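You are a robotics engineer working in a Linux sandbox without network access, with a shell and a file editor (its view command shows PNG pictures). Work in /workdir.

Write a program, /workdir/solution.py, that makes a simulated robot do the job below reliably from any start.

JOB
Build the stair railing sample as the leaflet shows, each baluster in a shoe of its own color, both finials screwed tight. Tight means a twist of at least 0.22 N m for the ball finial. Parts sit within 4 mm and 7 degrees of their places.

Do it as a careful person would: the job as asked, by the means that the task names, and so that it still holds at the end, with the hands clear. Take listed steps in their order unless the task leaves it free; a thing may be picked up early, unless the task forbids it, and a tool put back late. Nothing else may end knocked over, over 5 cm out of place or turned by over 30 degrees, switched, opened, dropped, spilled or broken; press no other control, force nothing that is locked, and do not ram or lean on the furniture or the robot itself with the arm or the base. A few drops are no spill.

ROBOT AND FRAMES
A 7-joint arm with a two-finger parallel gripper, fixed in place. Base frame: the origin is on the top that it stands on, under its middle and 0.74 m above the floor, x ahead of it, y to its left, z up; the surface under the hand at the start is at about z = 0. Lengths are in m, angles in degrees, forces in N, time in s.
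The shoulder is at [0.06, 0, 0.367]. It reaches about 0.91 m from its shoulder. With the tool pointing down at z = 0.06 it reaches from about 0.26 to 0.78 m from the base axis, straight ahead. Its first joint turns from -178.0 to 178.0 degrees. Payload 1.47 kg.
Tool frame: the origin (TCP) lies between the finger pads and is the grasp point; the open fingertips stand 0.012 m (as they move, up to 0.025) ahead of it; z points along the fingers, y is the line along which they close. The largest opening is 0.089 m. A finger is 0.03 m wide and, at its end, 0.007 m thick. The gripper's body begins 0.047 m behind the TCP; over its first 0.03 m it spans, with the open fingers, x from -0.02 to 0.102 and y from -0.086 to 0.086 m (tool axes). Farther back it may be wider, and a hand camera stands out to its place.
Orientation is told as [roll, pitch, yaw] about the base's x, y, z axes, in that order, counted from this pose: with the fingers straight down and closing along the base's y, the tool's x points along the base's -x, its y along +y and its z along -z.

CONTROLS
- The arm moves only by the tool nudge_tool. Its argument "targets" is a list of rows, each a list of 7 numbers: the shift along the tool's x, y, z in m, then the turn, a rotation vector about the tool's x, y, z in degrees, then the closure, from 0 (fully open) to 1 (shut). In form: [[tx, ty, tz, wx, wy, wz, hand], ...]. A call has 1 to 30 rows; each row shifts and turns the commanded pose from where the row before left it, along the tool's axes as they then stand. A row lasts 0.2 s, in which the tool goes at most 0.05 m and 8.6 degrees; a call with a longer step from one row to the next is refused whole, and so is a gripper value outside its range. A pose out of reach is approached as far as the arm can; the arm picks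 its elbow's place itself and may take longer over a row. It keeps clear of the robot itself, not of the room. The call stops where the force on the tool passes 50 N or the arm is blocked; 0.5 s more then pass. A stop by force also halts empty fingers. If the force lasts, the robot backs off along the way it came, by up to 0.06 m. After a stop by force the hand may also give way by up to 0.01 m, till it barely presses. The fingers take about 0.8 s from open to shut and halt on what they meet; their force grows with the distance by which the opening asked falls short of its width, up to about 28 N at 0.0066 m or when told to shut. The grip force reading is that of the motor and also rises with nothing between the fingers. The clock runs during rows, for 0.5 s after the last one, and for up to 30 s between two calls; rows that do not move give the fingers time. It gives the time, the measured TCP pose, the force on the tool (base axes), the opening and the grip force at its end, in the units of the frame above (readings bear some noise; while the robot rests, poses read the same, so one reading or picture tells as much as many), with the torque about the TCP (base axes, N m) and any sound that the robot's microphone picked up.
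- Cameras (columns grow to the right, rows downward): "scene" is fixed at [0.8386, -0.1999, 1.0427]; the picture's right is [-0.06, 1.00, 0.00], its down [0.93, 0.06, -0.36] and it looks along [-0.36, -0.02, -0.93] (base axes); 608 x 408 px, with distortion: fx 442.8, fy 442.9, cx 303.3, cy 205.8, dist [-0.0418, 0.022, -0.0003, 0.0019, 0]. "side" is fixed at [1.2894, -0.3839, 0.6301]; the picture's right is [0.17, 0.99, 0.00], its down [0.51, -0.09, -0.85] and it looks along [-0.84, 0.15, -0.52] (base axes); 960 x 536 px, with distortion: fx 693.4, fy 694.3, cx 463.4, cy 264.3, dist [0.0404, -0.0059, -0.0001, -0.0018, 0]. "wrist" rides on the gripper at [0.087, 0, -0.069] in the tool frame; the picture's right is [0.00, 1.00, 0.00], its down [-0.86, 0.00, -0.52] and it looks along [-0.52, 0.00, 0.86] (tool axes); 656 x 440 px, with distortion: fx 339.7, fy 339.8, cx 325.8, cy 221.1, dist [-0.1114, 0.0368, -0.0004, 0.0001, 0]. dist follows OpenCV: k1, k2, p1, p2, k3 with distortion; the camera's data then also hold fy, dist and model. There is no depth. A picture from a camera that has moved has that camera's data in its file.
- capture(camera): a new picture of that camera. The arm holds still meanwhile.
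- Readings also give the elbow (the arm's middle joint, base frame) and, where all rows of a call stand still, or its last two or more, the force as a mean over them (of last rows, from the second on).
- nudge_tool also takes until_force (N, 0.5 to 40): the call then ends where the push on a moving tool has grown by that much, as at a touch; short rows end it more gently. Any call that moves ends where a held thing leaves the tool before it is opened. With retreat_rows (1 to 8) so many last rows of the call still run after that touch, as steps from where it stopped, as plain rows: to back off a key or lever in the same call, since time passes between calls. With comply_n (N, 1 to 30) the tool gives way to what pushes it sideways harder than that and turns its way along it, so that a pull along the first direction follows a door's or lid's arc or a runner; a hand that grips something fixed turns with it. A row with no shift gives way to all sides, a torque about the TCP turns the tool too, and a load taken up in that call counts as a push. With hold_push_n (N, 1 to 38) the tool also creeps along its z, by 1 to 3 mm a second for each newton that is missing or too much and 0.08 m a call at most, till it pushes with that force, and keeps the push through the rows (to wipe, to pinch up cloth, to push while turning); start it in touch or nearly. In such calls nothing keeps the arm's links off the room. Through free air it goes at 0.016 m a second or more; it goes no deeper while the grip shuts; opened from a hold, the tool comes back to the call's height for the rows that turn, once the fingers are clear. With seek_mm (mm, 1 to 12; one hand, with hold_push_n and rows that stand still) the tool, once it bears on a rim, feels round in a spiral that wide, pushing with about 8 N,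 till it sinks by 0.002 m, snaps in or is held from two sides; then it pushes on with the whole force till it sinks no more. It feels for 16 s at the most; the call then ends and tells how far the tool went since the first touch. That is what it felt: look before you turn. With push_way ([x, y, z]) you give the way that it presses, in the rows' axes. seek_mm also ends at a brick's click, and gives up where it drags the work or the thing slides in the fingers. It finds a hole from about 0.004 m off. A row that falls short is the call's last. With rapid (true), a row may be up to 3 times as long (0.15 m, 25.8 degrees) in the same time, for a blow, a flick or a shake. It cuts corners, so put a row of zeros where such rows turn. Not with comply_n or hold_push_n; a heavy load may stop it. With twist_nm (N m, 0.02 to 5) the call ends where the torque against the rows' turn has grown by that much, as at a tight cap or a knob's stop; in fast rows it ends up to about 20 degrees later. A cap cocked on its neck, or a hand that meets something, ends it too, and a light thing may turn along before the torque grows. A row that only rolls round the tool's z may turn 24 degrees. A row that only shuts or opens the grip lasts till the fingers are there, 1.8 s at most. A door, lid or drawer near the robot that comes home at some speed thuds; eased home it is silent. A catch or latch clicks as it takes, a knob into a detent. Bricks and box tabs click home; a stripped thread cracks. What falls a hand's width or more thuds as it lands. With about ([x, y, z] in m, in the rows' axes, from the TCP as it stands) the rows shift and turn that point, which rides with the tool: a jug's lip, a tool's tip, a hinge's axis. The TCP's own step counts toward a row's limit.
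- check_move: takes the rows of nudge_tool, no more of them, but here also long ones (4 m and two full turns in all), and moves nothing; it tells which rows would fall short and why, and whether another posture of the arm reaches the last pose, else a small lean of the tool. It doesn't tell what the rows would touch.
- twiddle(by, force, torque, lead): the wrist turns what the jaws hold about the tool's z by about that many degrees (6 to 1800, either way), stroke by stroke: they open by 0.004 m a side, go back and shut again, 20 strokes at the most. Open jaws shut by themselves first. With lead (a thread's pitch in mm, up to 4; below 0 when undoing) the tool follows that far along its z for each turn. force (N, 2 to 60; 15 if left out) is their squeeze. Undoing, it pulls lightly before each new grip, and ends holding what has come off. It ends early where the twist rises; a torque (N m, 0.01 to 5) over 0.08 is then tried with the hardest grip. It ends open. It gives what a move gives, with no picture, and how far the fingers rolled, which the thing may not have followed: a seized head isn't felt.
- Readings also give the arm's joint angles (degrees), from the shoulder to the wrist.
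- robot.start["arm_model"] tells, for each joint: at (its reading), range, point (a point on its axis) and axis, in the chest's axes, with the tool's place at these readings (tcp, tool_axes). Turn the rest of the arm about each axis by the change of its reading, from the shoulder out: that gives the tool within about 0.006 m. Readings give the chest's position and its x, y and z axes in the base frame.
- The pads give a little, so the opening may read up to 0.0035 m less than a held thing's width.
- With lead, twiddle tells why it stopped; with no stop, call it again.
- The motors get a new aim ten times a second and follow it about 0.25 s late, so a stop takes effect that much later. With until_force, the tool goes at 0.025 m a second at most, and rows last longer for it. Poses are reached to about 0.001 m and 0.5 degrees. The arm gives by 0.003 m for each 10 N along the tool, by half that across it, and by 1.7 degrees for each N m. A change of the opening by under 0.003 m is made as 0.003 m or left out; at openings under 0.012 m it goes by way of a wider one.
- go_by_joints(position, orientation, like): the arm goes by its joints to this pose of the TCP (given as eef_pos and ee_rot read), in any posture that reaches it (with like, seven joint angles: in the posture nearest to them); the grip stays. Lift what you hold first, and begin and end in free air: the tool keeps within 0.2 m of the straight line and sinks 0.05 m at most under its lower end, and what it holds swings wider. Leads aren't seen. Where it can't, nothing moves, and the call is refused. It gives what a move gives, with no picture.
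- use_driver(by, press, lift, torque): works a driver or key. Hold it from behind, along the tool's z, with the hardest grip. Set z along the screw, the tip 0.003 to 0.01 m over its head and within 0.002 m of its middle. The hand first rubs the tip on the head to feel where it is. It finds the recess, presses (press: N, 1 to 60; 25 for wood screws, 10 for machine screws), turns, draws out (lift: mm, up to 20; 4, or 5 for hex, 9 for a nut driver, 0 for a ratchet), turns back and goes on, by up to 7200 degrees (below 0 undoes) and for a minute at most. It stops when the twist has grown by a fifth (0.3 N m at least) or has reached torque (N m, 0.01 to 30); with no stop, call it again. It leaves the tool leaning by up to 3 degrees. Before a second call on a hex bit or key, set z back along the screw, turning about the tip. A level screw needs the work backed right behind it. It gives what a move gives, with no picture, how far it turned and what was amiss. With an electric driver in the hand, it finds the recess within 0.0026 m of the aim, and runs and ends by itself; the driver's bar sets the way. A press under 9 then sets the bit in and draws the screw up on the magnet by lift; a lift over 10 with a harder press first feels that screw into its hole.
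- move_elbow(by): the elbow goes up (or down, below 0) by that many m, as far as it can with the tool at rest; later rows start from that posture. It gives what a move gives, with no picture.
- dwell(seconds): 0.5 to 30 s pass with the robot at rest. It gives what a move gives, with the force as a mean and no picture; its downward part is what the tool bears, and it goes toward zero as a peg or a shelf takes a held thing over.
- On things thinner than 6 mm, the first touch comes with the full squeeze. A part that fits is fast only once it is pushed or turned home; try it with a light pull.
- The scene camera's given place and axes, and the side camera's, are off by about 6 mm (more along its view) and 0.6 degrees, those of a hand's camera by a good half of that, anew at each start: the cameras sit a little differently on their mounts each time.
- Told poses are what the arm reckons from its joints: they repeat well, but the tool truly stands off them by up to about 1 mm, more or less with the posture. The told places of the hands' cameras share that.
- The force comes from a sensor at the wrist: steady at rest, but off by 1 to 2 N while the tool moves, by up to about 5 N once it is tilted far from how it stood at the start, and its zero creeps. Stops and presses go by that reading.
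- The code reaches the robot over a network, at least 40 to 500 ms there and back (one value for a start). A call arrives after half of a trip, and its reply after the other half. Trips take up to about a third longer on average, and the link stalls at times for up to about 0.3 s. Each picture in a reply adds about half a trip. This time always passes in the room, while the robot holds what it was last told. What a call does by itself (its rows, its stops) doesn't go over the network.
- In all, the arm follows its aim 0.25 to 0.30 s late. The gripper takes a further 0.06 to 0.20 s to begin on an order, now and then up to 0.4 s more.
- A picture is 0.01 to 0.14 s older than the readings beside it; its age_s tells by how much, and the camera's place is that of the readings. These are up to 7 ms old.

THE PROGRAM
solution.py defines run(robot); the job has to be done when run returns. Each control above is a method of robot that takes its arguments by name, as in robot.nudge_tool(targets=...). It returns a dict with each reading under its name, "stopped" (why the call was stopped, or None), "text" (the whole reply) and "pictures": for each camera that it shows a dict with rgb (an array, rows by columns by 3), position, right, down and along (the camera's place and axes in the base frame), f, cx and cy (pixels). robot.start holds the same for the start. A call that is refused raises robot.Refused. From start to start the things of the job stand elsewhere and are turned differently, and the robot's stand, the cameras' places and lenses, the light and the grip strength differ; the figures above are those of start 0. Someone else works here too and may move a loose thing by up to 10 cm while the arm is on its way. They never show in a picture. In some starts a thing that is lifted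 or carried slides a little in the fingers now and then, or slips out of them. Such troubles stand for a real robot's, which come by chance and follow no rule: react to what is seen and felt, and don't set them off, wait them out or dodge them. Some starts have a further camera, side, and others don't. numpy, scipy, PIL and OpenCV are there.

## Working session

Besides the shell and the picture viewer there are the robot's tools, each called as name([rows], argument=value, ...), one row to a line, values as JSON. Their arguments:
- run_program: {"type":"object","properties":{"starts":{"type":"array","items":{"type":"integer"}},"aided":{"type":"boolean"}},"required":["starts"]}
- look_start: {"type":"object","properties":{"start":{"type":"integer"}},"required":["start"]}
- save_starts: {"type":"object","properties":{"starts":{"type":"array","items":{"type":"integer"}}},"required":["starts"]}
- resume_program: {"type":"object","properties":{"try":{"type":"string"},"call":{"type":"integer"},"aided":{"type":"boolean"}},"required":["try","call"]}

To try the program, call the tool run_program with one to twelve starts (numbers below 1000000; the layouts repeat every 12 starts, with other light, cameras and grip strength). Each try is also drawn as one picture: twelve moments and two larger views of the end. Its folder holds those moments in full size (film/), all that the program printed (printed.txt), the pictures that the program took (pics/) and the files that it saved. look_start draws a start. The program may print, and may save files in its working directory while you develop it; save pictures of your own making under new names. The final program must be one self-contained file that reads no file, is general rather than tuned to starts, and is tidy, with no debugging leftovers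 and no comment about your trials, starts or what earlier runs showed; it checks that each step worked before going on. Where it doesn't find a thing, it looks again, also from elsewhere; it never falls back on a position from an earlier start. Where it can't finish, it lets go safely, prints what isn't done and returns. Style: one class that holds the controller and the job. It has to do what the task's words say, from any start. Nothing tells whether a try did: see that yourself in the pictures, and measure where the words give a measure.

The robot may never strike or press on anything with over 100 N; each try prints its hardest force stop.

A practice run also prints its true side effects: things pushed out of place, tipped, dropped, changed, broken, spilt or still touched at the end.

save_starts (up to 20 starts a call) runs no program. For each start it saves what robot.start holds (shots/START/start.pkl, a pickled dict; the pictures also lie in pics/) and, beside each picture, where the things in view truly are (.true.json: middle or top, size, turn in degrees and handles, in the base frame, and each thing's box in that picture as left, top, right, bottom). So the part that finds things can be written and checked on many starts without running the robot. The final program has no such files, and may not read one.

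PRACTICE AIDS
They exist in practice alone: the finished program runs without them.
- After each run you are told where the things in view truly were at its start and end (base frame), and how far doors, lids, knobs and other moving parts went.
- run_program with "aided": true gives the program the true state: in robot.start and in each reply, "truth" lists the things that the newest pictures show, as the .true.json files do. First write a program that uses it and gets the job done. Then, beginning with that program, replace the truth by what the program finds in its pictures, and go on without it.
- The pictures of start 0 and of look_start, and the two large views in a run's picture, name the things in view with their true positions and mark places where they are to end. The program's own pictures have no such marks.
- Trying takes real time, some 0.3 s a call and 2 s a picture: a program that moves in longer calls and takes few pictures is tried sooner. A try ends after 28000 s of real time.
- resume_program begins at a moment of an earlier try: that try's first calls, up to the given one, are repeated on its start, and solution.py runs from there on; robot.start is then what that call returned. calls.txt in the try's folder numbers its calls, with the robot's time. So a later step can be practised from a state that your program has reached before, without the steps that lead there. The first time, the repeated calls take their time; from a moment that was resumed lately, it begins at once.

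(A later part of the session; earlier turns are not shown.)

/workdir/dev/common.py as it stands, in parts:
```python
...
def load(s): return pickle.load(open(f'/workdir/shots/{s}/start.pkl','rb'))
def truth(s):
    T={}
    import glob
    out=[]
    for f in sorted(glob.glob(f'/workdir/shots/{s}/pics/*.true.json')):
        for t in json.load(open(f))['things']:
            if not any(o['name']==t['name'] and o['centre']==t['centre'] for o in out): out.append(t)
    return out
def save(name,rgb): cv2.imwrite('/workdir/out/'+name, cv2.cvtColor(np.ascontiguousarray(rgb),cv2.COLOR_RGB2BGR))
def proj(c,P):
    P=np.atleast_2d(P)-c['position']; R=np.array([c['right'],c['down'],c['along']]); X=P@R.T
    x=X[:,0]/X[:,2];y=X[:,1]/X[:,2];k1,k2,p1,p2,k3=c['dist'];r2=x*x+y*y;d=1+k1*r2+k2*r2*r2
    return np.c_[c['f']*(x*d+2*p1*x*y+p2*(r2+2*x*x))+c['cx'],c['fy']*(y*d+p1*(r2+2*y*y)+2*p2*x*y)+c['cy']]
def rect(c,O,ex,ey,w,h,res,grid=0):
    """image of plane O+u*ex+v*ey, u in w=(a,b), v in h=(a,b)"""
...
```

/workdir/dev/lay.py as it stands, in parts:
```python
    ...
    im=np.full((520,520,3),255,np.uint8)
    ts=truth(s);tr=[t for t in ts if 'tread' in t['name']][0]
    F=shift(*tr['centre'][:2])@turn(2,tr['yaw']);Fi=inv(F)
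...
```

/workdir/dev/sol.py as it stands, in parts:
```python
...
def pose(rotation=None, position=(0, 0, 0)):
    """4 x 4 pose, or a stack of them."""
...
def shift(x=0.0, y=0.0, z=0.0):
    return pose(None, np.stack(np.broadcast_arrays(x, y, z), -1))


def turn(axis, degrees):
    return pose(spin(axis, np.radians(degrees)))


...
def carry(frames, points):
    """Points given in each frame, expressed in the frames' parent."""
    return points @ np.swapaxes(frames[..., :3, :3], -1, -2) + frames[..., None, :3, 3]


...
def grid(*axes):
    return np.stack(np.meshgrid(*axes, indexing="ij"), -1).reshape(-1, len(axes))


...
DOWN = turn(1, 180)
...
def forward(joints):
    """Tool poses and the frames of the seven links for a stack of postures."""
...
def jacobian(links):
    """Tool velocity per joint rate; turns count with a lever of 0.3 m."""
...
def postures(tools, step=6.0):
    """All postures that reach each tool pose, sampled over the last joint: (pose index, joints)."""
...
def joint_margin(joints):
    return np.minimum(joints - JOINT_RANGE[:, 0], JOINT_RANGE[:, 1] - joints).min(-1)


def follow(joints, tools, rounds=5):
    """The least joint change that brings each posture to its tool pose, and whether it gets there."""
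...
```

View /workdir/out/a.png

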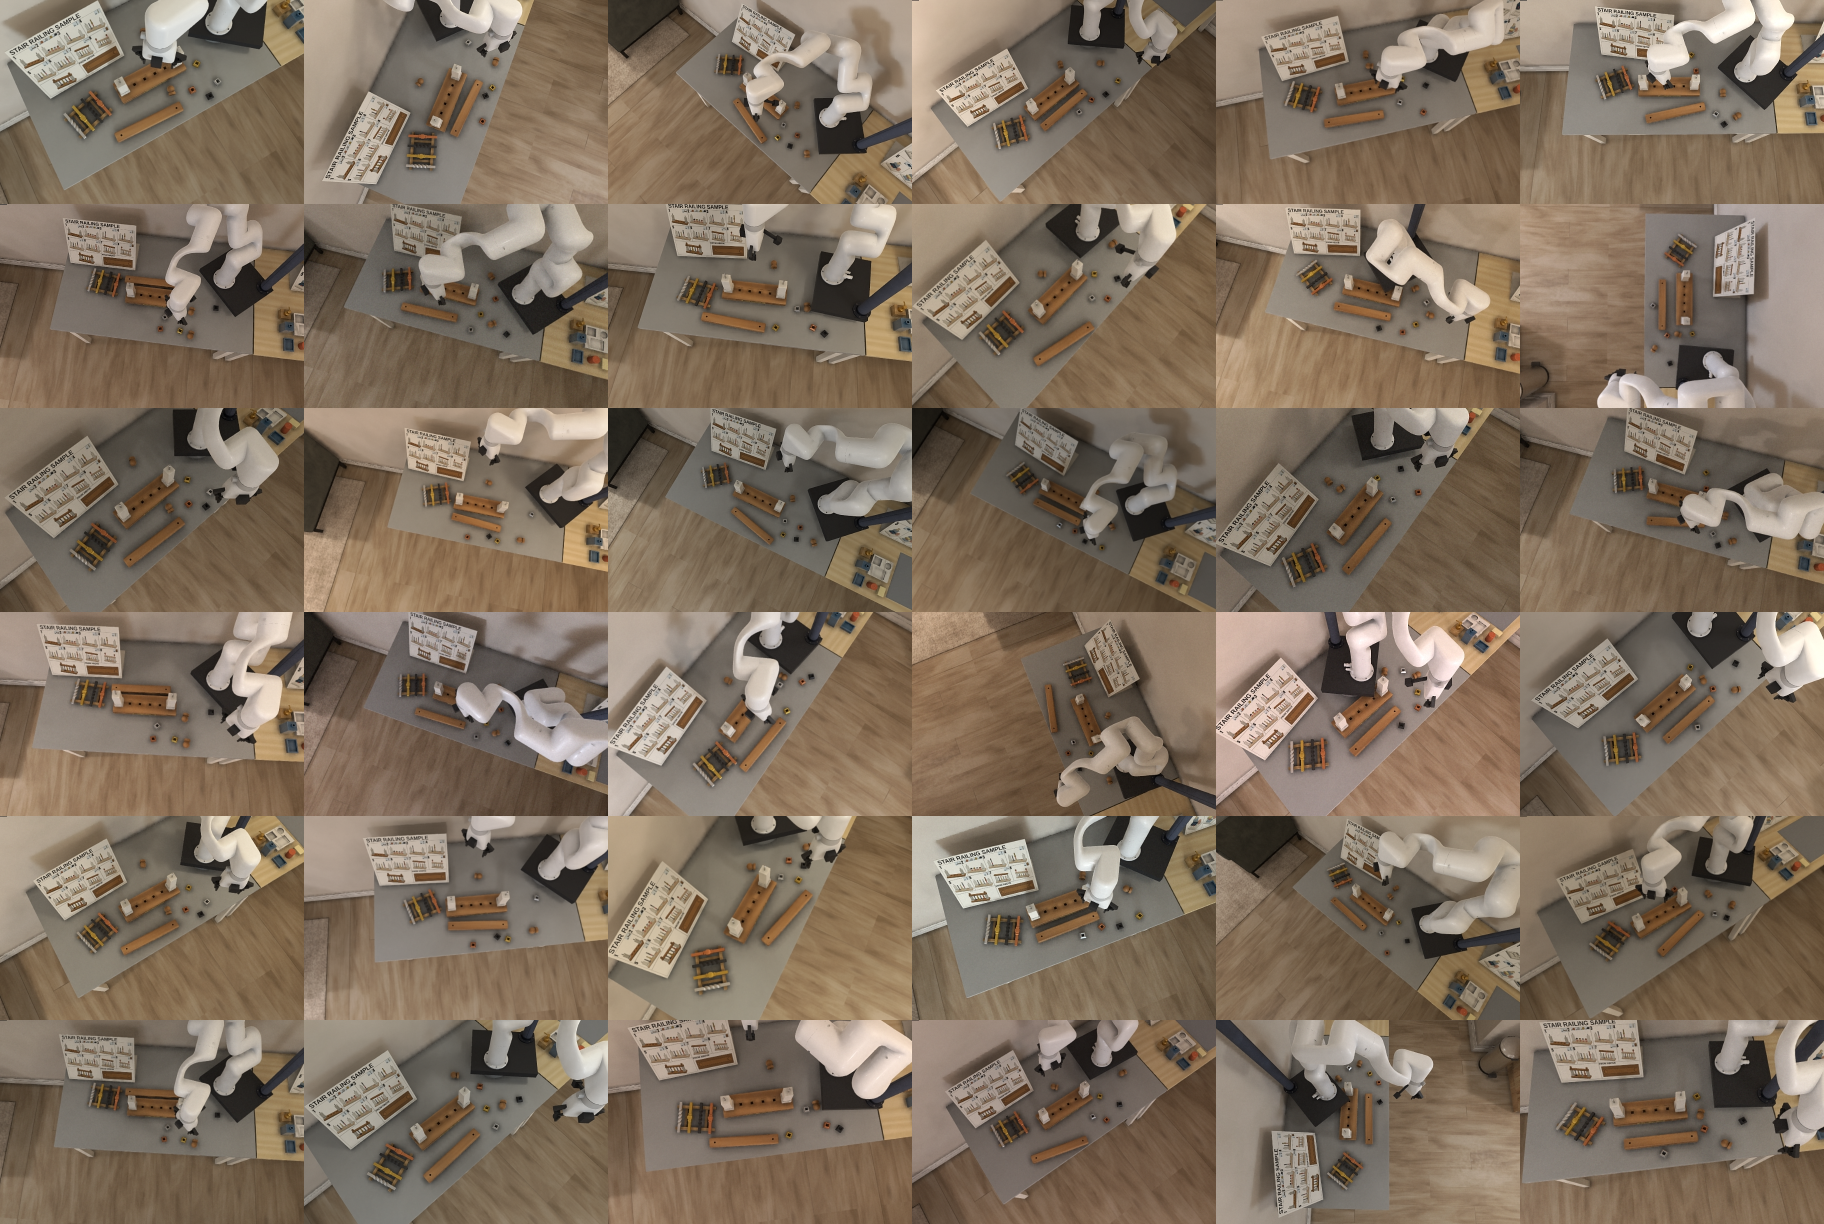

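```bash
cd /workdir/dev; cat >> common.py <<'E'
def layout(s):
    out=[]
    for k in range(s%12,48,12):
        for t in truth(k):
            if not any(o['name']==t['name'] and np.linalg.norm(np.subtract(o['centre'],t['centre']))<.01 for o in out): out.append(t)
    return out
E
sed -i 's/ts=truth(s)/ts=layout(s);print(s,len(ts))/' lay.py; python lay.py; python - <<'E'
import json,glob
from common import *
for s in (0,10):
  for f in sorted(glob.glob(f'/workdir/shots/{s}/pics/*.true.json'))[:1]:
    d=json.load(open(f));print(d.keys(), d['things'][0])
print({t['name'] for s in range(12) for t in layout(s)})
E
```

```text
0 12
[('black baluster shoe', [0.394, 0.029, 0.01], [0.03, 0.03, 0.02], -143.0), ('black twisted baluster', [0.573, -0.509, 0.018], [0.017, 0.017, 0.156], 144.0), ('gold baluster shoe', [0.244, -0.059, 0.01], [0.03, 0.03, 0.02], 163.0), ('gold knuckle baluster', [0.615, -0.54, 0.018], [0.023, 0.023, 0.156], 144.0), ('silver baluster shoe', [0.315, 0.054, 0.01], [0.03, 0.03, 0.02], -40.0), ('silver twisted baluster', [0.658, -0.57, 0.018], [0.017, 0.017, 0.156], 144.0), ('copper baluster shoe', [0.381, -0.059, 0.01], [0.03, 0.03, 0.02], -144.0), ('copper knuckle baluster', [0.531, -0.479, 0.018], [0.023, 0.023, 0.156], 144.0), ('oak handrail', [0.572, -0.232, 0.014], [0.34, 0.048, 0.028], -52.0), ('ball finial', [0.403, -0.16, 0.018], [0.036, 0.036, 0.047], 27.0), ('ball finial', [0.14, -0.349, 0.018], [0.036, 0.036, 0.047], -165.0), ('stair tread', [0.356, -0.272, 0.098], [0.35, 0.11, 0.195], 131.0)]
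1 13
2 13
3 13
4 14
5 14
6 12
7 13
8 14
9 13
10 14
[('black baluster shoe', [0.296, -0.251, 0.01], [0.03, 0.03, 0.02], -6.0), ('black twisted baluster', [-0.139, -0.448, 0.018], [0.017, 0.017, 0.156], 12.0), ('gold baluster shoe', [0.375, -0.049, 0.01], [0.03, 0.03, 0.02], -101.0), ('gold knuckle baluster', [-0.19, -0.459, 0.018], [0.023, 0.023, 0.156], 12.0), ('silver baluster shoe', [0.288, 0.078, 0.01], [0.03, 0.03, 0.02], -78.0), ('silver twisted baluster', [-0.241, -0.47, 0.018], [0.017, 0.017, 0.156], 12.0), ('copper baluster shoe', [0.379, -0.14, 0.01], [0.03, 0.03, 0.02], -27.0), ('copper knuckle baluster', [-0.089, -0.437, 0.018], [0.023, 0.023, 0.156], 12.0), ('oak handrail', [0.163, -0.291, 0.014], [0.34, 0.048, 0.028], 51.0), ('ball finial', [0.182, 0.061, 0.018], [0.036, 0.036, 0.047], -90.0), ('ball finial', [0.367, 0.055, 0.018], [0.036, 0.036, 0.047], -147.0), ('stair tread', [0.082, -0.181, 0.098], [0.35, 0.11, 0.195], 49.0), ('square soap bottle', [0.667, 0.34, 0.045], [0.05, 0.05, 0.09], 49.0), ('pump stand', [0.605, 0.394, 0.02], [0.056, 0.056, 0.04], 49.0)]
11 12
dict_keys(['time_s', 'things']) {'name': 'black baluster shoe', 'centre': [0.394, 0.029, 0.01], 'size': [0.03, 0.03, 0.02], 'yaw': -143.0, 'tilt': 0, 'foot_top_z': [0.0, 0.02], 'box': [391, 184, 408, 200]}
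dict_keys(['time_s', 'things']) {'name': 'black baluster shoe', 'centre': [0.296, -0.251, 0.01], 'size': [0.03, 0.03, 0.02], 'yaw': -6.0, 'tilt': 0, 'foot_top_z': [0.0, 0.02], 'box': [300, 251, 310, 262]}
{'gold knuckle baluster', 'copper baluster shoe', 'square soap bottle', 'baluster rest', 'silver baluster shoe', 'black twisted baluster', 'ball finial', 'pump stand', 'stair tread', 'gold baluster shoe', 'copper knuckle baluster', 'railing leaflet', 'oak handrail', 'black baluster shoe', 'silver twisted baluster'}
```

View /workdir/out/a.png

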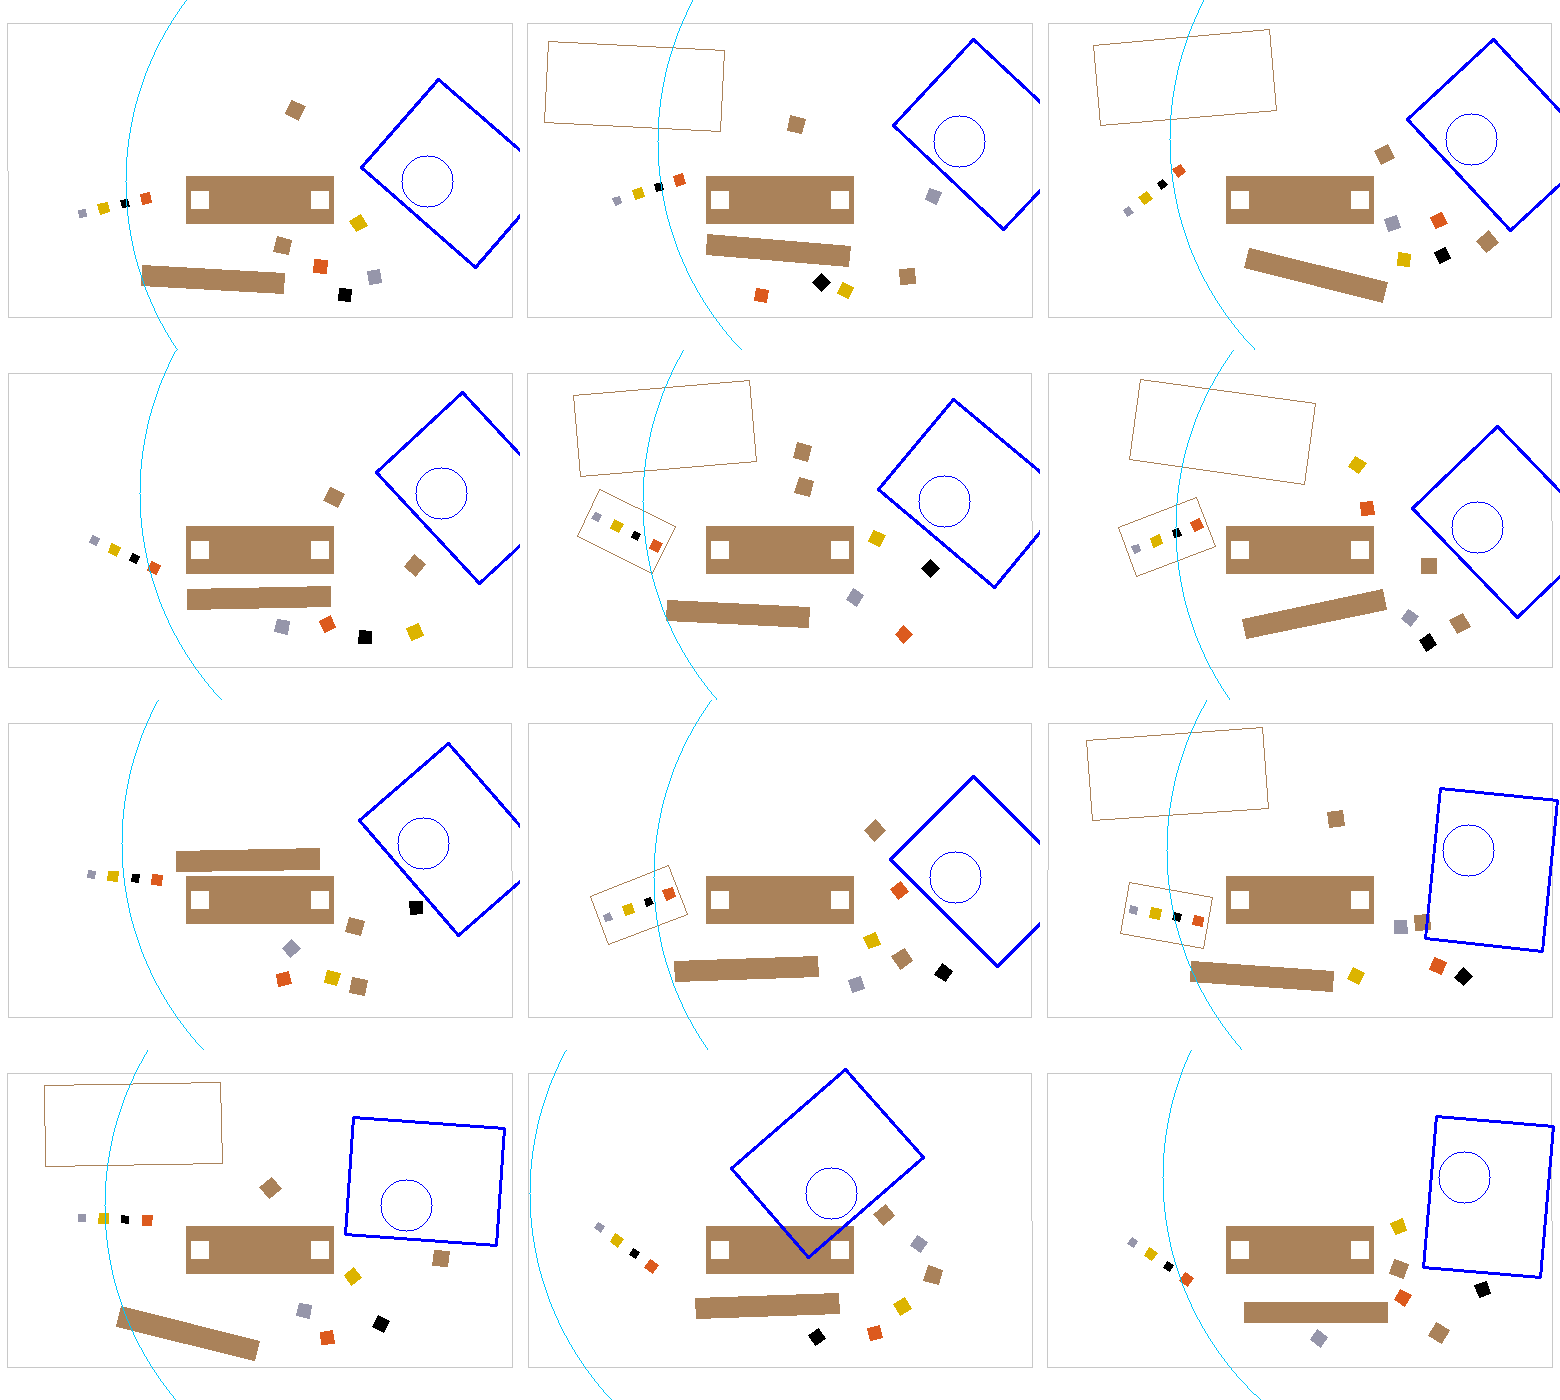

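```bash
cd /workdir/dev; cat > t2.py <<'E'
from common import *
from sol import *
BALLS=[(1,0,0,0,.068),(1,0,.06,0,.062),(1,0,.05,.08,.06),(1,0,.015,.14,.056),(1,0,0,.19,.053),
(2,.02,0,.25,.056),(2,.0525,0,.293,.06),
(3,0,.06,0,.056),(3,-.04,.055,.05,.05),(3,-.07,.025,.1,.05),(3,-.0775,0,.15,.048),
(4,0,0,-.14,.046),(4,0,-.025,-.095,.044),(4,0,-.055,-.05,.04),(4,0,-.05,0,.045),
(5,0,.005,0,.05),(5,-.04,0,0,.05),(5,-.076,0,-.005,.048),(5,-.076,0,.045,.046)]
ims=[]
for s,cam in ((1,'scene'),(5,'scene'),(6,'scene'),(9,'scene'),(10,'scene'),(13,'scene'),(15,'scene'),(19,'scene'),(33,'scene')):
    d=load(s);c=d['pictures'][cam];T,L=forward(np.radians(d['joint angles']));im=c['rgb'].copy()
    for l,x,y,z,r in BALLS:
        p=carry(L[l],np.array([[x,y,z]]));uv=proj(c,p)[0];D=(p[0]-c['position'])@c['along']
        cv2.circle(im,(int(uv[0]),int(uv[1])),int(c['f']*r/D),[(0,0,0),(255,0,0),(0,160,0),(0,0,255),(255,0,255),(0,200,200)][l],1)
    ims.append(im[:300,150:])
save('a.png',np.vstack([np.hstack(ims[i:i+3]) for i in (0,3,6)]))
E
python t2.py
```

```text
(no output)
```

View /workdir/out/a.png

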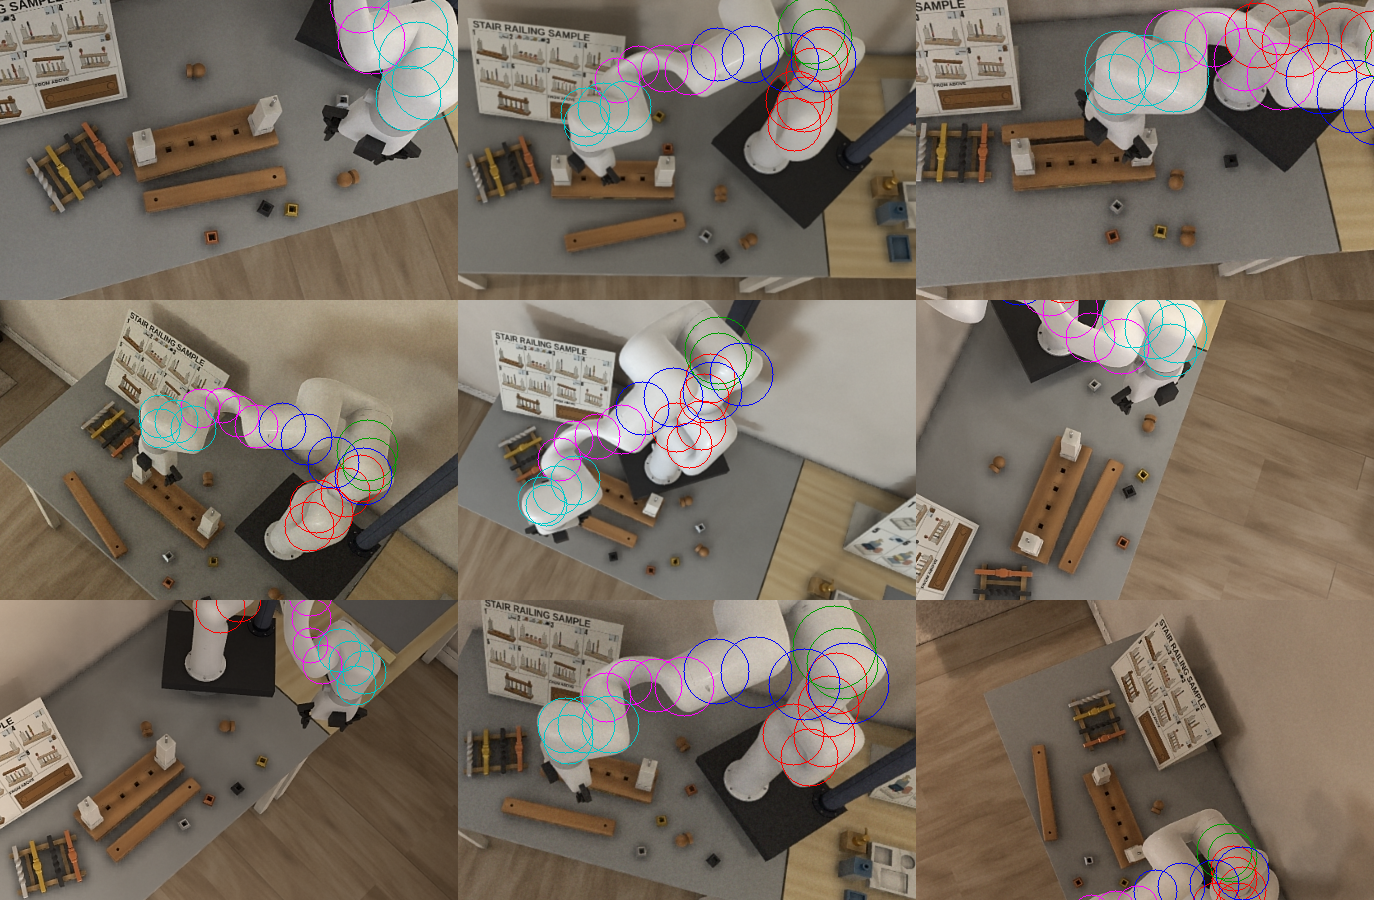

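```bash
cd /workdir/dev; python - <<'E'
s=open('t2.py').read()
s=s.replace("(3,0,.06,0,.056),(3,-.04,.055,.05,.05),(3,-.07,.025,.1,.05),(3,-.0775,0,.15,.048),","(3,0,-.05,0,.056),(3,0,-.09,0,.05),(3,-.04,-.085,.05,.045),(3,-.075,-.05,.075,.05),(3,-.0775,0,.085,.05),(3,-.0775,0,.15,.048),")
s=s.replace("(1,0,.06,0,.062),(1,0,.05,.08,.06),(1,0,.015,.14,.056)","(1,0,.06,0,.062),(1,0,.1,0,.055),(1,0,.095,.07,.05),(1,0,.06,.125,.055),(1,0,0,.13,.056)")
s=s.replace("(1,'scene'),(5,'scene'),(6,'scene'),(9,'scene'),(10,'scene'),(13,'scene'),(15,'scene'),(19,'scene'),(33,'scene')","(5,'scene'),(6,'scene'),(9,'scene'),(10,'scene'),(19,'scene'),(2,'scene'),(4,'scene'),(7,'scene'),(17,'scene')").replace("im[:300,150:]","im[:280,100:]")
open('t2.py','w').write(s)
E
python t2.py
```

```text
(no output)
```

View /workdir/out/a.png

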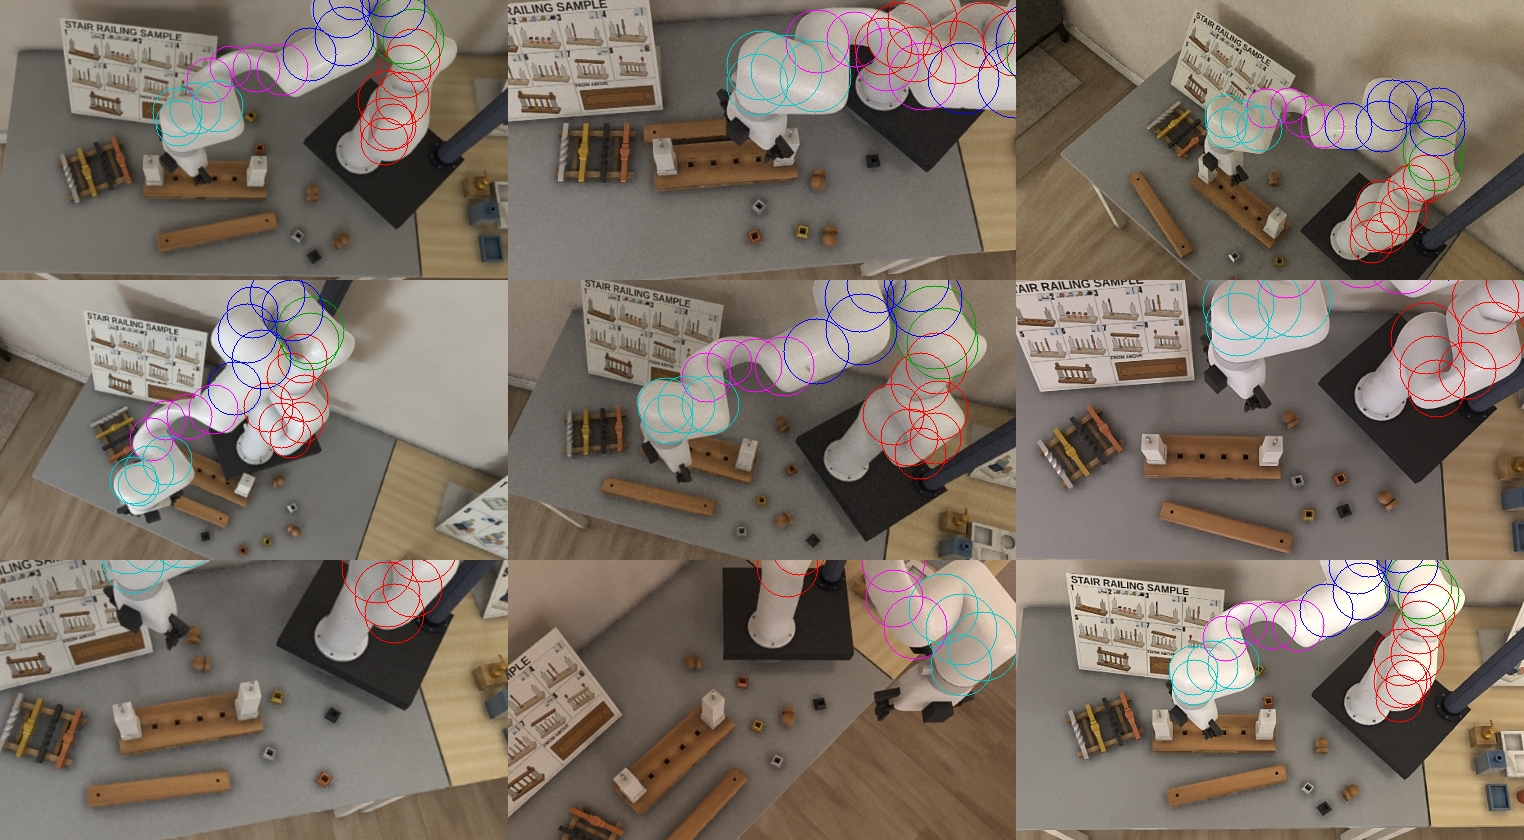

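```bash
cd /workdir/dev; cat > parts/30_shapes.py <<'E'

# ---------------------------------------------------------------- the things and the room

COLORS = ("black", "gold", "silver", "copper")
POCKETS = dict(zip(COLORS, (-0.084, -0.028, 0.028, 0.084)))
POST_X, POST_TOP, STUD_TOP = 0.142, 0.156, 0.195
TREAD_TOP, POCKET_FLOOR, HOLE_FLOOR = 0.030, 0.027, 0.008
SHOE_WIDTH, SHOE_HEIGHT = 0.030, 0.020
BAR_WIDTH, BAR_HALF = 0.012, 0.078
RAIL_WIDTH, RAIL_HEIGHT = 0.048, 0.028
BALL_RADIUS, BALL_CENTRE = 0.018, 0.029
TABLE_HALF = np.array([0.6, 0.35])

# Rounded boxes in each thing's frame: middle, half sizes, radius of the edges.
SOLIDS = {
    "tread": [[0, 0, 0.015, 0.175, 0.055, 0.015, 0.004]] + [
        [x, 0, *rest] for x in (-POST_X, POST_X) for rest in (
            (0.045, 0.024, 0.024, 0.015, 0), (0.093, 0.020, 0.020, 0.063, 0),
            (0.170, 0.004, 0.004, 0.025, 0.004))],
    "shoe": [[0, 0, 0.00625, 0.015, 0.015, 0.00625, 0], [0, 0, 0.01, 0.0105, 0.0105, 0.01, 0]],
    "twisted": [[0, 0, 0, 0.006, 0.006, BAR_HALF, 0], [0, 0, 0, 0.0085, 0.0085, 0.044, 0.008]],
    "knuckle": [[0, 0, 0, 0.006, 0.006, BAR_HALF, 0], [0, 0, 0, 0.0115, 0.0115, 0.022, 0.011]],
    "rail": [[0, 0, 0.014, 0.170, 0.024, 0.014, 0.005]],
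    "finial": [[0, 0, BALL_CENTRE] + [BALL_RADIUS] * 4, [0, 0, 0.006, 0.017, 0.017, 0.006, 0.006]],
    "rest": [[0, y, 0.006, 0.1, 0.007, 0.006, 0] for y in (-0.055, 0.055)] + [
        [x, 0, 0.004, 0.006, 0.055, 0.004, 0] for x in (-0.052, 0.052)],
    "leaflet": [[0, 0, 0.045, 0.215, 0.1, 0.045, 0], [0, 0.017, 0.135, 0.215, 0.08, 0.045, 0],
                [0, 0.035, 0.225, 0.215, 0.06, 0.045, 0]],
    "table": [[0, 0, -0.5, 3, 3, 0.5, 0], [0, 0.85, 0.5, 3, 0.5, 2, 0],
              [1.12, 0, 0, 0.5, 1, 0.11, 0], [1.15, 0.25, 0, 0.5, 0.15, 0.3, 0]],
    "stand": [[0, 0.04, 0.087, 0.14, 0.18, 0.014, 0], [0, 0.04, 0.03, 0.11, 0.11, 0.16, 0.11],
              [0.06, 0, 0.2, 0.066, 0.066, 0.16, 0.06], [-0.1, 0.18, 0.5, 0.04, 0.04, 0.45, 0.04]],
}
SOLIDS = {kind: np.array(boxes, float) for kind, boxes in SOLIDS.items()}

# The turns under which a thing looks the same.
QUARTERS = turn(2, [0, 90, 180, 270])
SYMMETRIES = {"shoe": QUARTERS, "rail": turn(2, [0, 180]), "finial": turn(2, np.arange(0, 360, 15)),
              "twisted": np.concatenate([QUARTERS, turn(0, 180) @ QUARTERS])}
SYMMETRIES["knuckle"] = SYMMETRIES["twisted"]

# Spheres that cover the arm: link, middle, radius.
ARM = np.array([
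    (1, 0, 0.06, 0, 0.062), (1, 0, 0.1, 0, 0.055), (1, 0, 0.095, 0.07, 0.05), (1, 0, 0.06, 0.125, 0.055),
    (1, 0, 0, 0.19, 0.055), (2, 0.02, 0, 0.25, 0.056), (2, 0.0525, 0.03, 0.293, 0.056),
    (3, 0, -0.02, 0, 0.058), (3, 0, -0.08, 0, 0.052), (3, -0.04, -0.075, 0.05, 0.045),
    (3, -0.075, -0.045, 0.075, 0.05), (3, -0.0775, 0, 0.085, 0.05), (3, -0.0775, 0, 0.145, 0.048),
    (4, 0, 0, -0.145, 0.047), (4, 0, -0.025, -0.1, 0.044), (4, 0, -0.047, -0.05, 0.038),
    (4, 0, -0.042, 0, 0.046), (5, 0, 0.025, 0, 0.048), (5, -0.04, 0.025, 0, 0.048),
    (5, -0.076, 0.02, -0.01, 0.048), (5, -0.076, 0, 0, 0.046), (5, -0.076, 0, 0.045, 0.046)])
FULL_OPENING = 0.0887


def kind_of(name):
    """Things are named like "gold shoe", "gold bar", "left finial" or "rail"."""
    *color, kind = name.split()
    if kind == "bar":
        return "twisted" if color[0] in ("black", "silver") else "knuckle"
    return kind


def fingertip(opening):
    """How far the fingertips stand ahead of the TCP."""
    return np.sqrt(0.055 ** 2 - (opening / 2 - 0.0089) ** 2) - 0.030


def hand_spheres(opening):
    """Spheres (x, y, z, radius) that cover the gripper and its camera, in the tool's frame."""
    pad = [(x, 0.0035, z, 0.0035) for x in np.linspace(-0.012, 0.012, 4) for z in -np.arange(0.0035, 0.04, 0.008)]
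    corners = [(x, y, 0, 0) for x in (-0.0155, 0.0155) for y in (0, 0.007)]
    back = [(x, 0.008, z, 0.005) for x in (-0.005, 0.005) for z in (-0.012, -0.022, -0.032)]
    link = [(0, 0.011, -0.046, 0.012), (0, 0.023, -0.056, 0.013), (0, 0.034, -0.068, 0.014)]
    finger = np.array(pad + corners + back + link) + [0, opening / 2, fingertip(opening), 0]
    body = [(0, y, -0.069, 0.022) for y in (-0.03, 0, 0.03)] + [
        (0, -0.018, -0.103, 0.036), (0, 0.018, -0.103, 0.036), (0, 0, -0.135, 0.044), (0, 0, -0.168, 0.052),
        (-0.037, 0, -0.1, 0.023), (0.06, 0, -0.105, 0.02), (0.091, -0.008, -0.083, 0.026),
        (0.091, 0.008, -0.083, 0.026)]
    return np.vstack([finger, finger * [1, -1, 1, 1], body])


def thing_spheres(kind, frame):
    """Spheres that fill a thing which stands at this frame."""
    spheres = []
    for box in SOLIDS[kind]:
        radius = box[3:6].min()
        middles = grid(*[np.linspace(radius - h, h - radius, int(np.ceil(h / radius - 0.05))) for h in box[3:6]])
        spheres.append(np.c_[carry(frame, middles + box[:3]), np.full(len(middles), radius)])
    return np.vstack(spheres)


def solids_of(things):
    """The boxes of these things: frames, half sizes without the rounding, radii."""
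    frames = np.concatenate([frame @ pose(None, SOLIDS[kind_of(name)][:, :3]) for name, frame in things.items()])
    boxes = np.vstack([SOLIDS[kind_of(name)] for name in things])
    return frames, boxes[:, 3:6] - boxes[:, 6:], boxes[:, 6]


def box_distance(points, frame, half, radius):
    outside = np.abs((points - frame[:3, 3]) @ frame[:3, :3]) - half
    x, y, z = outside[..., 0], outside[..., 1], outside[..., 2]
    inside = np.minimum(np.maximum(np.maximum(x, y), z), 0)
    return np.sqrt(np.maximum(x, 0) ** 2 + np.maximum(y, 0) ** 2 + np.maximum(z, 0) ** 2) + inside - radius


def clearance(frames, spheres, solids, limit=0.05):
    """Least distance, up to a limit, between the solids and the spheres carried by each frame."""
    flat = frames.reshape(-1, 4, 4)
    middle = (spheres[:, :3].min(0) + spheres[:, :3].max(0)) / 2
    extent = (norm(spheres[:, :3] - middle, axis=1) + spheres[:, 3]).max()
    middles, points = carry(flat, middle[None])[:, 0], carry(flat, spheres[:, :3])
    least = np.full(len(flat), limit)
    for box in zip(*solids):
        near = (box_distance(middles, *box) - extent < least) & (least > -0.01)
        if near.any():
            least[near] = np.minimum(least[near], (box_distance(points[near], *box) - spheres[:, 3]).min(1))
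    return least.reshape(frames.shape[:-2])


def arm_clearance(links, things, load):
    """Least distance of the arm from the things, and of the hand and its load from the arm."""
    room = {name: frame for name, frame in things.items() if name != "stand"}
    pole = [part[-1:] for part in solids_of({"stand": things["stand"]})]
    least = np.inf
    for link in range(1, 6):
        spheres = ARM[ARM[:, 0] == link, 1:]
        for solids in (solids_of(room), pole) if link < 3 else (solids_of(things),):
            least = np.minimum(least, clearance(links[link], spheres, solids))
    big = load[(load[:, 3] > 0.0055) | (load[:, 3] == 0)]
    hand = carry(links[6] @ turn(2, 180), big[:, :3])
    for link, x, y, z, radius in ARM[ARM[:, 0] < 5]:
        middle = carry(links[int(link)], np.array([[x, y, z]]))
        least = np.minimum(least, (norm(hand - middle, axis=-1) - big[:, 3]).min(-1) - radius + 0.012 * (link == 4))
    return least
E
cat > parts/40_plan.py <<'E'

# ---------------------------------------------------------------- grips and ways

def shoe_grips():
    """Grips on two of a shoe's straight sides; the more of a side the pads cover, the better."""
    pitch, depth, across = grid(np.arange(-176, 181, 8), np.arange(-0.006, 0.0121, 0.001), [-0.008, 0, 0.008]).T
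    grips = shift(z=0.00625) @ DOWN @ turn(1, pitch) @ shift(across, 0, depth - fingertip(SHOE_WIDTH))
    side = carry(inv(grips), grid(np.linspace(-0.014, 0.014, 15), [0], np.linspace(0.0005, 0.012, 12)))
    covered = ((np.abs(side[..., 0]) < 0.0155) & (side[..., 2] < fingertip(SHOE_WIDTH))).mean(1)
    good = covered > 0.2
    return grips[good], 4 * (1 - covered[good]), pitch[good]


def bar_grips():
    """Grips on a baluster's plain upper end, from which the hand camera can sight along the bar."""
    pitch, along, depth = grid(np.arange(-40, 41, 5), [0.052, 0.058, 0.064], np.arange(-0.004, 0.0141, 0.002)).T
    grips = shift(z=along) @ turn(1, -90) @ turn(1, -pitch) @ shift(z=depth - fingertip(BAR_WIDTH))
    cost = np.abs(pitch - 25) / 15 + 3 * (pitch < 15) + 100 * np.abs(along - 0.058) + 150 * (0.014 - depth)
    return grips, cost, pitch


def rail_grips():
    pitch, along = grid(np.arange(-40, 41, 10), [0, -0.015, 0.015, -0.03, 0.03]).T
    lowest = 0.005 + 0.0155 * np.abs(np.sin(np.radians(pitch)))
    grips = shift(along, 0, lowest) @ DOWN @ turn(1, pitch) @ shift(z=-fingertip(RAIL_WIDTH))
    return grips, np.abs(pitch) / 20 + 60 * np.abs(along), pitch + along


def finial_grips(pitches):
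    pitch, depth = grid(pitches, np.arange(0.006, 0.0231, 0.002)).T
    grips = shift(z=BALL_CENTRE - 0.004 * (pitch != 0)) @ DOWN @ turn(1, pitch) @ shift(z=depth - fingertip(0.036))
    return grips, 150 * (0.023 - depth), pitch


def backed_off(tools, distances):
    """For each tool pose, the poses that lie these distances behind it."""
    return tools[..., None, :, :] @ shift(z=-np.asarray(distances))


def raised(tools, heights):
    return shift(z=np.asarray(heights)) @ tools[..., None, :, :]


def ways(paths, things, load, keep=40):
    """Postures in which the arm runs freely along each path of tool poses.

    Returns the path's index, the posture at the path's end, and a cost for cramped postures.
    """
    index, joints = postures(paths[:, 0])
    cost = np.zeros(len(index))
    for step in range(paths.shape[1]):
        if not len(index):
            break
        joints, there = follow(joints, paths[index, step], 4 if step else 1)
        links = forward(joints)[1]
        room, margin = arm_clearance(links, things, load), np.degrees(joint_margin(joints))
        agility = np.linalg.svd(jacobian(links), compute_uv=False)[:, -1]
        cost = np.maximum(cost, 100 * np.maximum(0.04 - room, 0) + np.maximum(25 - margin, 0) / 8
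                          + 0.15 / np.maximum(agility, 1e-3))
        good = np.flatnonzero(there & (room > 0.008) & (margin > 5) & (agility > 0.02))
        if not step:
            good = good[np.lexsort((cost[good], index[good]))]
            good = good[np.arange(len(good)) - np.searchsorted(index[good], index[good]) < keep]
        index, joints, cost = index[good], joints[good], cost[good]
    return index, joints, cost


def travel(a, b):
    """Cost of going between postures."""
    return norm((a - b) * [1, 1, 0.8, 0.8, 0.5, 0.5, 0.3], axis=-1)
E
cat build.sh; sh build.sh
cat > w.py <<'E'
from common import *
from sol import *
def world_from_truth(ts, extra=None):
    W={'stand':np.eye(4)};k=0
    for t in ts:
        n=t['name'];c=t['centre'];F=shift(c[0],c[1],0)@turn(2,t['yaw']);col=n.split()[0]
        if n=='stair tread': W['tread']=F;W['table']=F@shift(0,.07,0)
        elif 'shoe' in n: W[col+' shoe']=shift(z=c[2]-.01)@F
        elif n=='baluster rest': W['rest']=F
        elif 'baluster' in n: W[col+' bar']=shift(z=c[2])@F@turn(0,t['tilt'])
        elif 'handrail' in n: W['rail']=shift(z=c[2]-.014)@F
        elif 'finial' in n: W[('left','right')[k]+' finial']=shift(z=c[2])@F@turn(1,-t['tilt'])@shift(z=-.0235);k+=1
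        elif 'leaflet' in n: W['leaflet']=F
    if extra:
        if 'rest' not in W:
            a,b=W['copper bar'][:3,3],W['silver bar'][:3,3];W['rest']=shift(*((a+b)/2)[:2])@turn(2,np.degrees(np.arctan2(*(a-b)[1::-1])))
        if 'leaflet' not in W: W['leaflet']=W['tread']@shift(-.3,.285,0)
    return W
E
cat > p1.py <<'E'
from w import *
import time
G,C,P=bar_grips()
print(G[np.argmin(C)].round(3))
for s in range(12):
    W=world_from_truth(layout(s),1);out=[]
    for col in COLORS:
        n=col+' bar';others={k:v for k,v in W.items() if k!=n};t=time.time()
        hand=hand_spheres(.026)
        res=[]
        for roll in (0,10,20,30,40):
            T=(W[n]@SYMMETRIES['twisted'])[:,None,None]@turn(2,[-roll,roll] if roll else [0])[None,:,None]@G[None,None]
            T=T.reshape(-1,len(G),4,4);si,gi=np.nonzero(T[...,2,2]<-.5)
            room=clearance(T[si,gi],hand,solids_of(others));ok=room>.002;si,gi=si[ok],gi[ok]
            o=np.argsort(C[gi]);si,gi=si[o],gi[o];_,u=np.unique(si*1000+P[gi],return_index=True);si,gi=si[u],gi[u]
            i,q,c=ways(backed_off(T[si,gi],[0,.03,.06]),W,hand)
            if len(i):
                res.append('r%d:%s'%(roll,','.join('%d'%p for p in np.unique(P[gi[i]]))))
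                if (P[gi[i]]>=15).any(): break
        print(s,col,' '.join(res),'%.1fs'%(time.time()-t))
        del W[n]
        if col=='silver': break
E
python p1.py
```

```text
#!/bin/bash
cd /workdir/dev; cat parts/*.py > sol.py
[[-0.423  0.    -0.906  0.01 ]
 [ 0.     1.     0.     0.   ]
 [ 0.906  0.    -0.423  0.063]
 [ 0.     0.     0.     1.   ]]
0 black r0:0,5,10,15 0.1s
0 gold r20:-25,-20,-15,-10,-5,0,5,10,15,20,25,30,35 0.3s
0 silver  0.3s
1 black r0:0,5,10,15,20 0.1s
1 gold r20:-25,-20,-15,-10,-5,0,5,10,15,20,25,30,35 0.2s
1 silver  0.2s
2 black r0:-35,5,10,15,20,25,30,35,40 0.1s
2 gold r10:5,10,15,20,25,30,35,40 0.1s
2 silver r20:15,20,25,30,35,40 0.1s
3 black r0:-40,-35,-30,0,5,10,15,20,25,30,35 0.1s
3 gold r10:5,10,15 0.1s
3 silver r20:10 0.2s
4 black r0:-40,-35,-30,0,5 r10:-30,-25,-20,-15,-10,-5,0,5 r20:-30,-25,-20,-15,-10,-5,0,5,10 0.4s
4 gold r10:-40,0,5 r20:-35,-30,-25,-20,-15,-10,-5,0 0.3s
4 silver  0.2s
5 black r0:-40,-35,-30,-25,-20,-15,-10,-5,0,5,10,15,20,25,30,35,40 0.1s
5 gold r10:-40,-35,-30,-25,-5,0,5,10,15,20,25,30,35,40 0.1s
5 silver r20:5,10,15,20,25,30 0.1s
6 black r0:-35,-30,-25,-20,-15,-10,-5,0,5 r10:-30,-25,-20,-15,-10,-5,0,5,10,15,20,25 0.2s
6 gold r10:-35,-30,-25,-20,-15,-10,-5,0 r20:-30,-25,-20,-15,-10,-5,0,5,10,15,20 0.2s
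6 silver r20:-30,-25,-20,-15,-10,-5 0.2s
7 black r0:5,10,15,20,25,30,35 0.1s
7 gold r20:-40,-35,-30,-25,-20,-15,-10,-5,0,5,10,15,20,25,30,35,40 0.2s
7 silver r30:30 0.2s
8 black r0:-40,-35,-30,-25,-20,-15,-10,-5,0,5,10,15,20,25,30,35 0.1s
8 gold r10:-40,-35,-30,-25,-20,-10,-5,0,5,10,15,20,25,30,35 0.1s
8 silver r20:-5,0,5,10,15,20,25 0.1s
9 black r0:-40,-35,-30,-25,-20,-15,-10,-5,0,5,10,15,20,25 0.1s
9 gold r10:-40,-35,-30,-25,-20,-15,-10,-5,0,5,10,15,20 0.1s
9 silver r20:-30,-25,-20,-15,-10,-5,0,5,10,15 0.1s
10 black r0:-40,-35,-30,-25,-20,-15,-10,-5,0,5,10,15,20,25,30,35 0.2s
10 gold r0:-40,-35,-30,-25,-20,-15,-10,-5,0,5,10,15,20,25,30 0.1s
10 silver r0:-40,-35,-30,-25,-20,-15,-10,-5,0,5,10,15,20,25 0.1s
11 black r0:-35,-30,-25,-20,-5,0,5,10,15,20,25,30,35,40 0.1s
11 gold r0:-40,-35,5,10,15,20,25,30,35 0.1s
11 silver r10:10,15 0.1s
```

```bash
cd /workdir/dev; cat > t5.py <<'E'
from w import *
L=pickle.load(open('../runs/004_start2/log.pkl','rb'));D={l['tag']:l for l in L}
W=world_from_truth(layout(2),1)
R=W['rest']
a=[gam(rect(D[t],R[:3,3]+[0,0,.018],R[:3,1],R[:3,0],(-.09,.09),(-.11,.11),.00025,0.01 if t=='b0' else 0),.7) for t in ('b0','b1')]
F=W['left finial']
b=[]
for t in('f0','f1'):
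  best=min((W['left finial'],W['right finial']),key=lambda F:norm(proj(D[t],F[:3,3])[0]-[326,220]))
  b.append(gam(rect(D[t],best[:3,3],best[:3,2],best[:3,1],(-.015,.06),(-.034375,.034375),.000156,.005),.7))
b=np.vstack(b);h=a[0].shape[0]
save('a.png',np.hstack(a+[cv2.resize(b,(b.shape[1],h))]))
E
python t5.py
```

```text
(no output)
```

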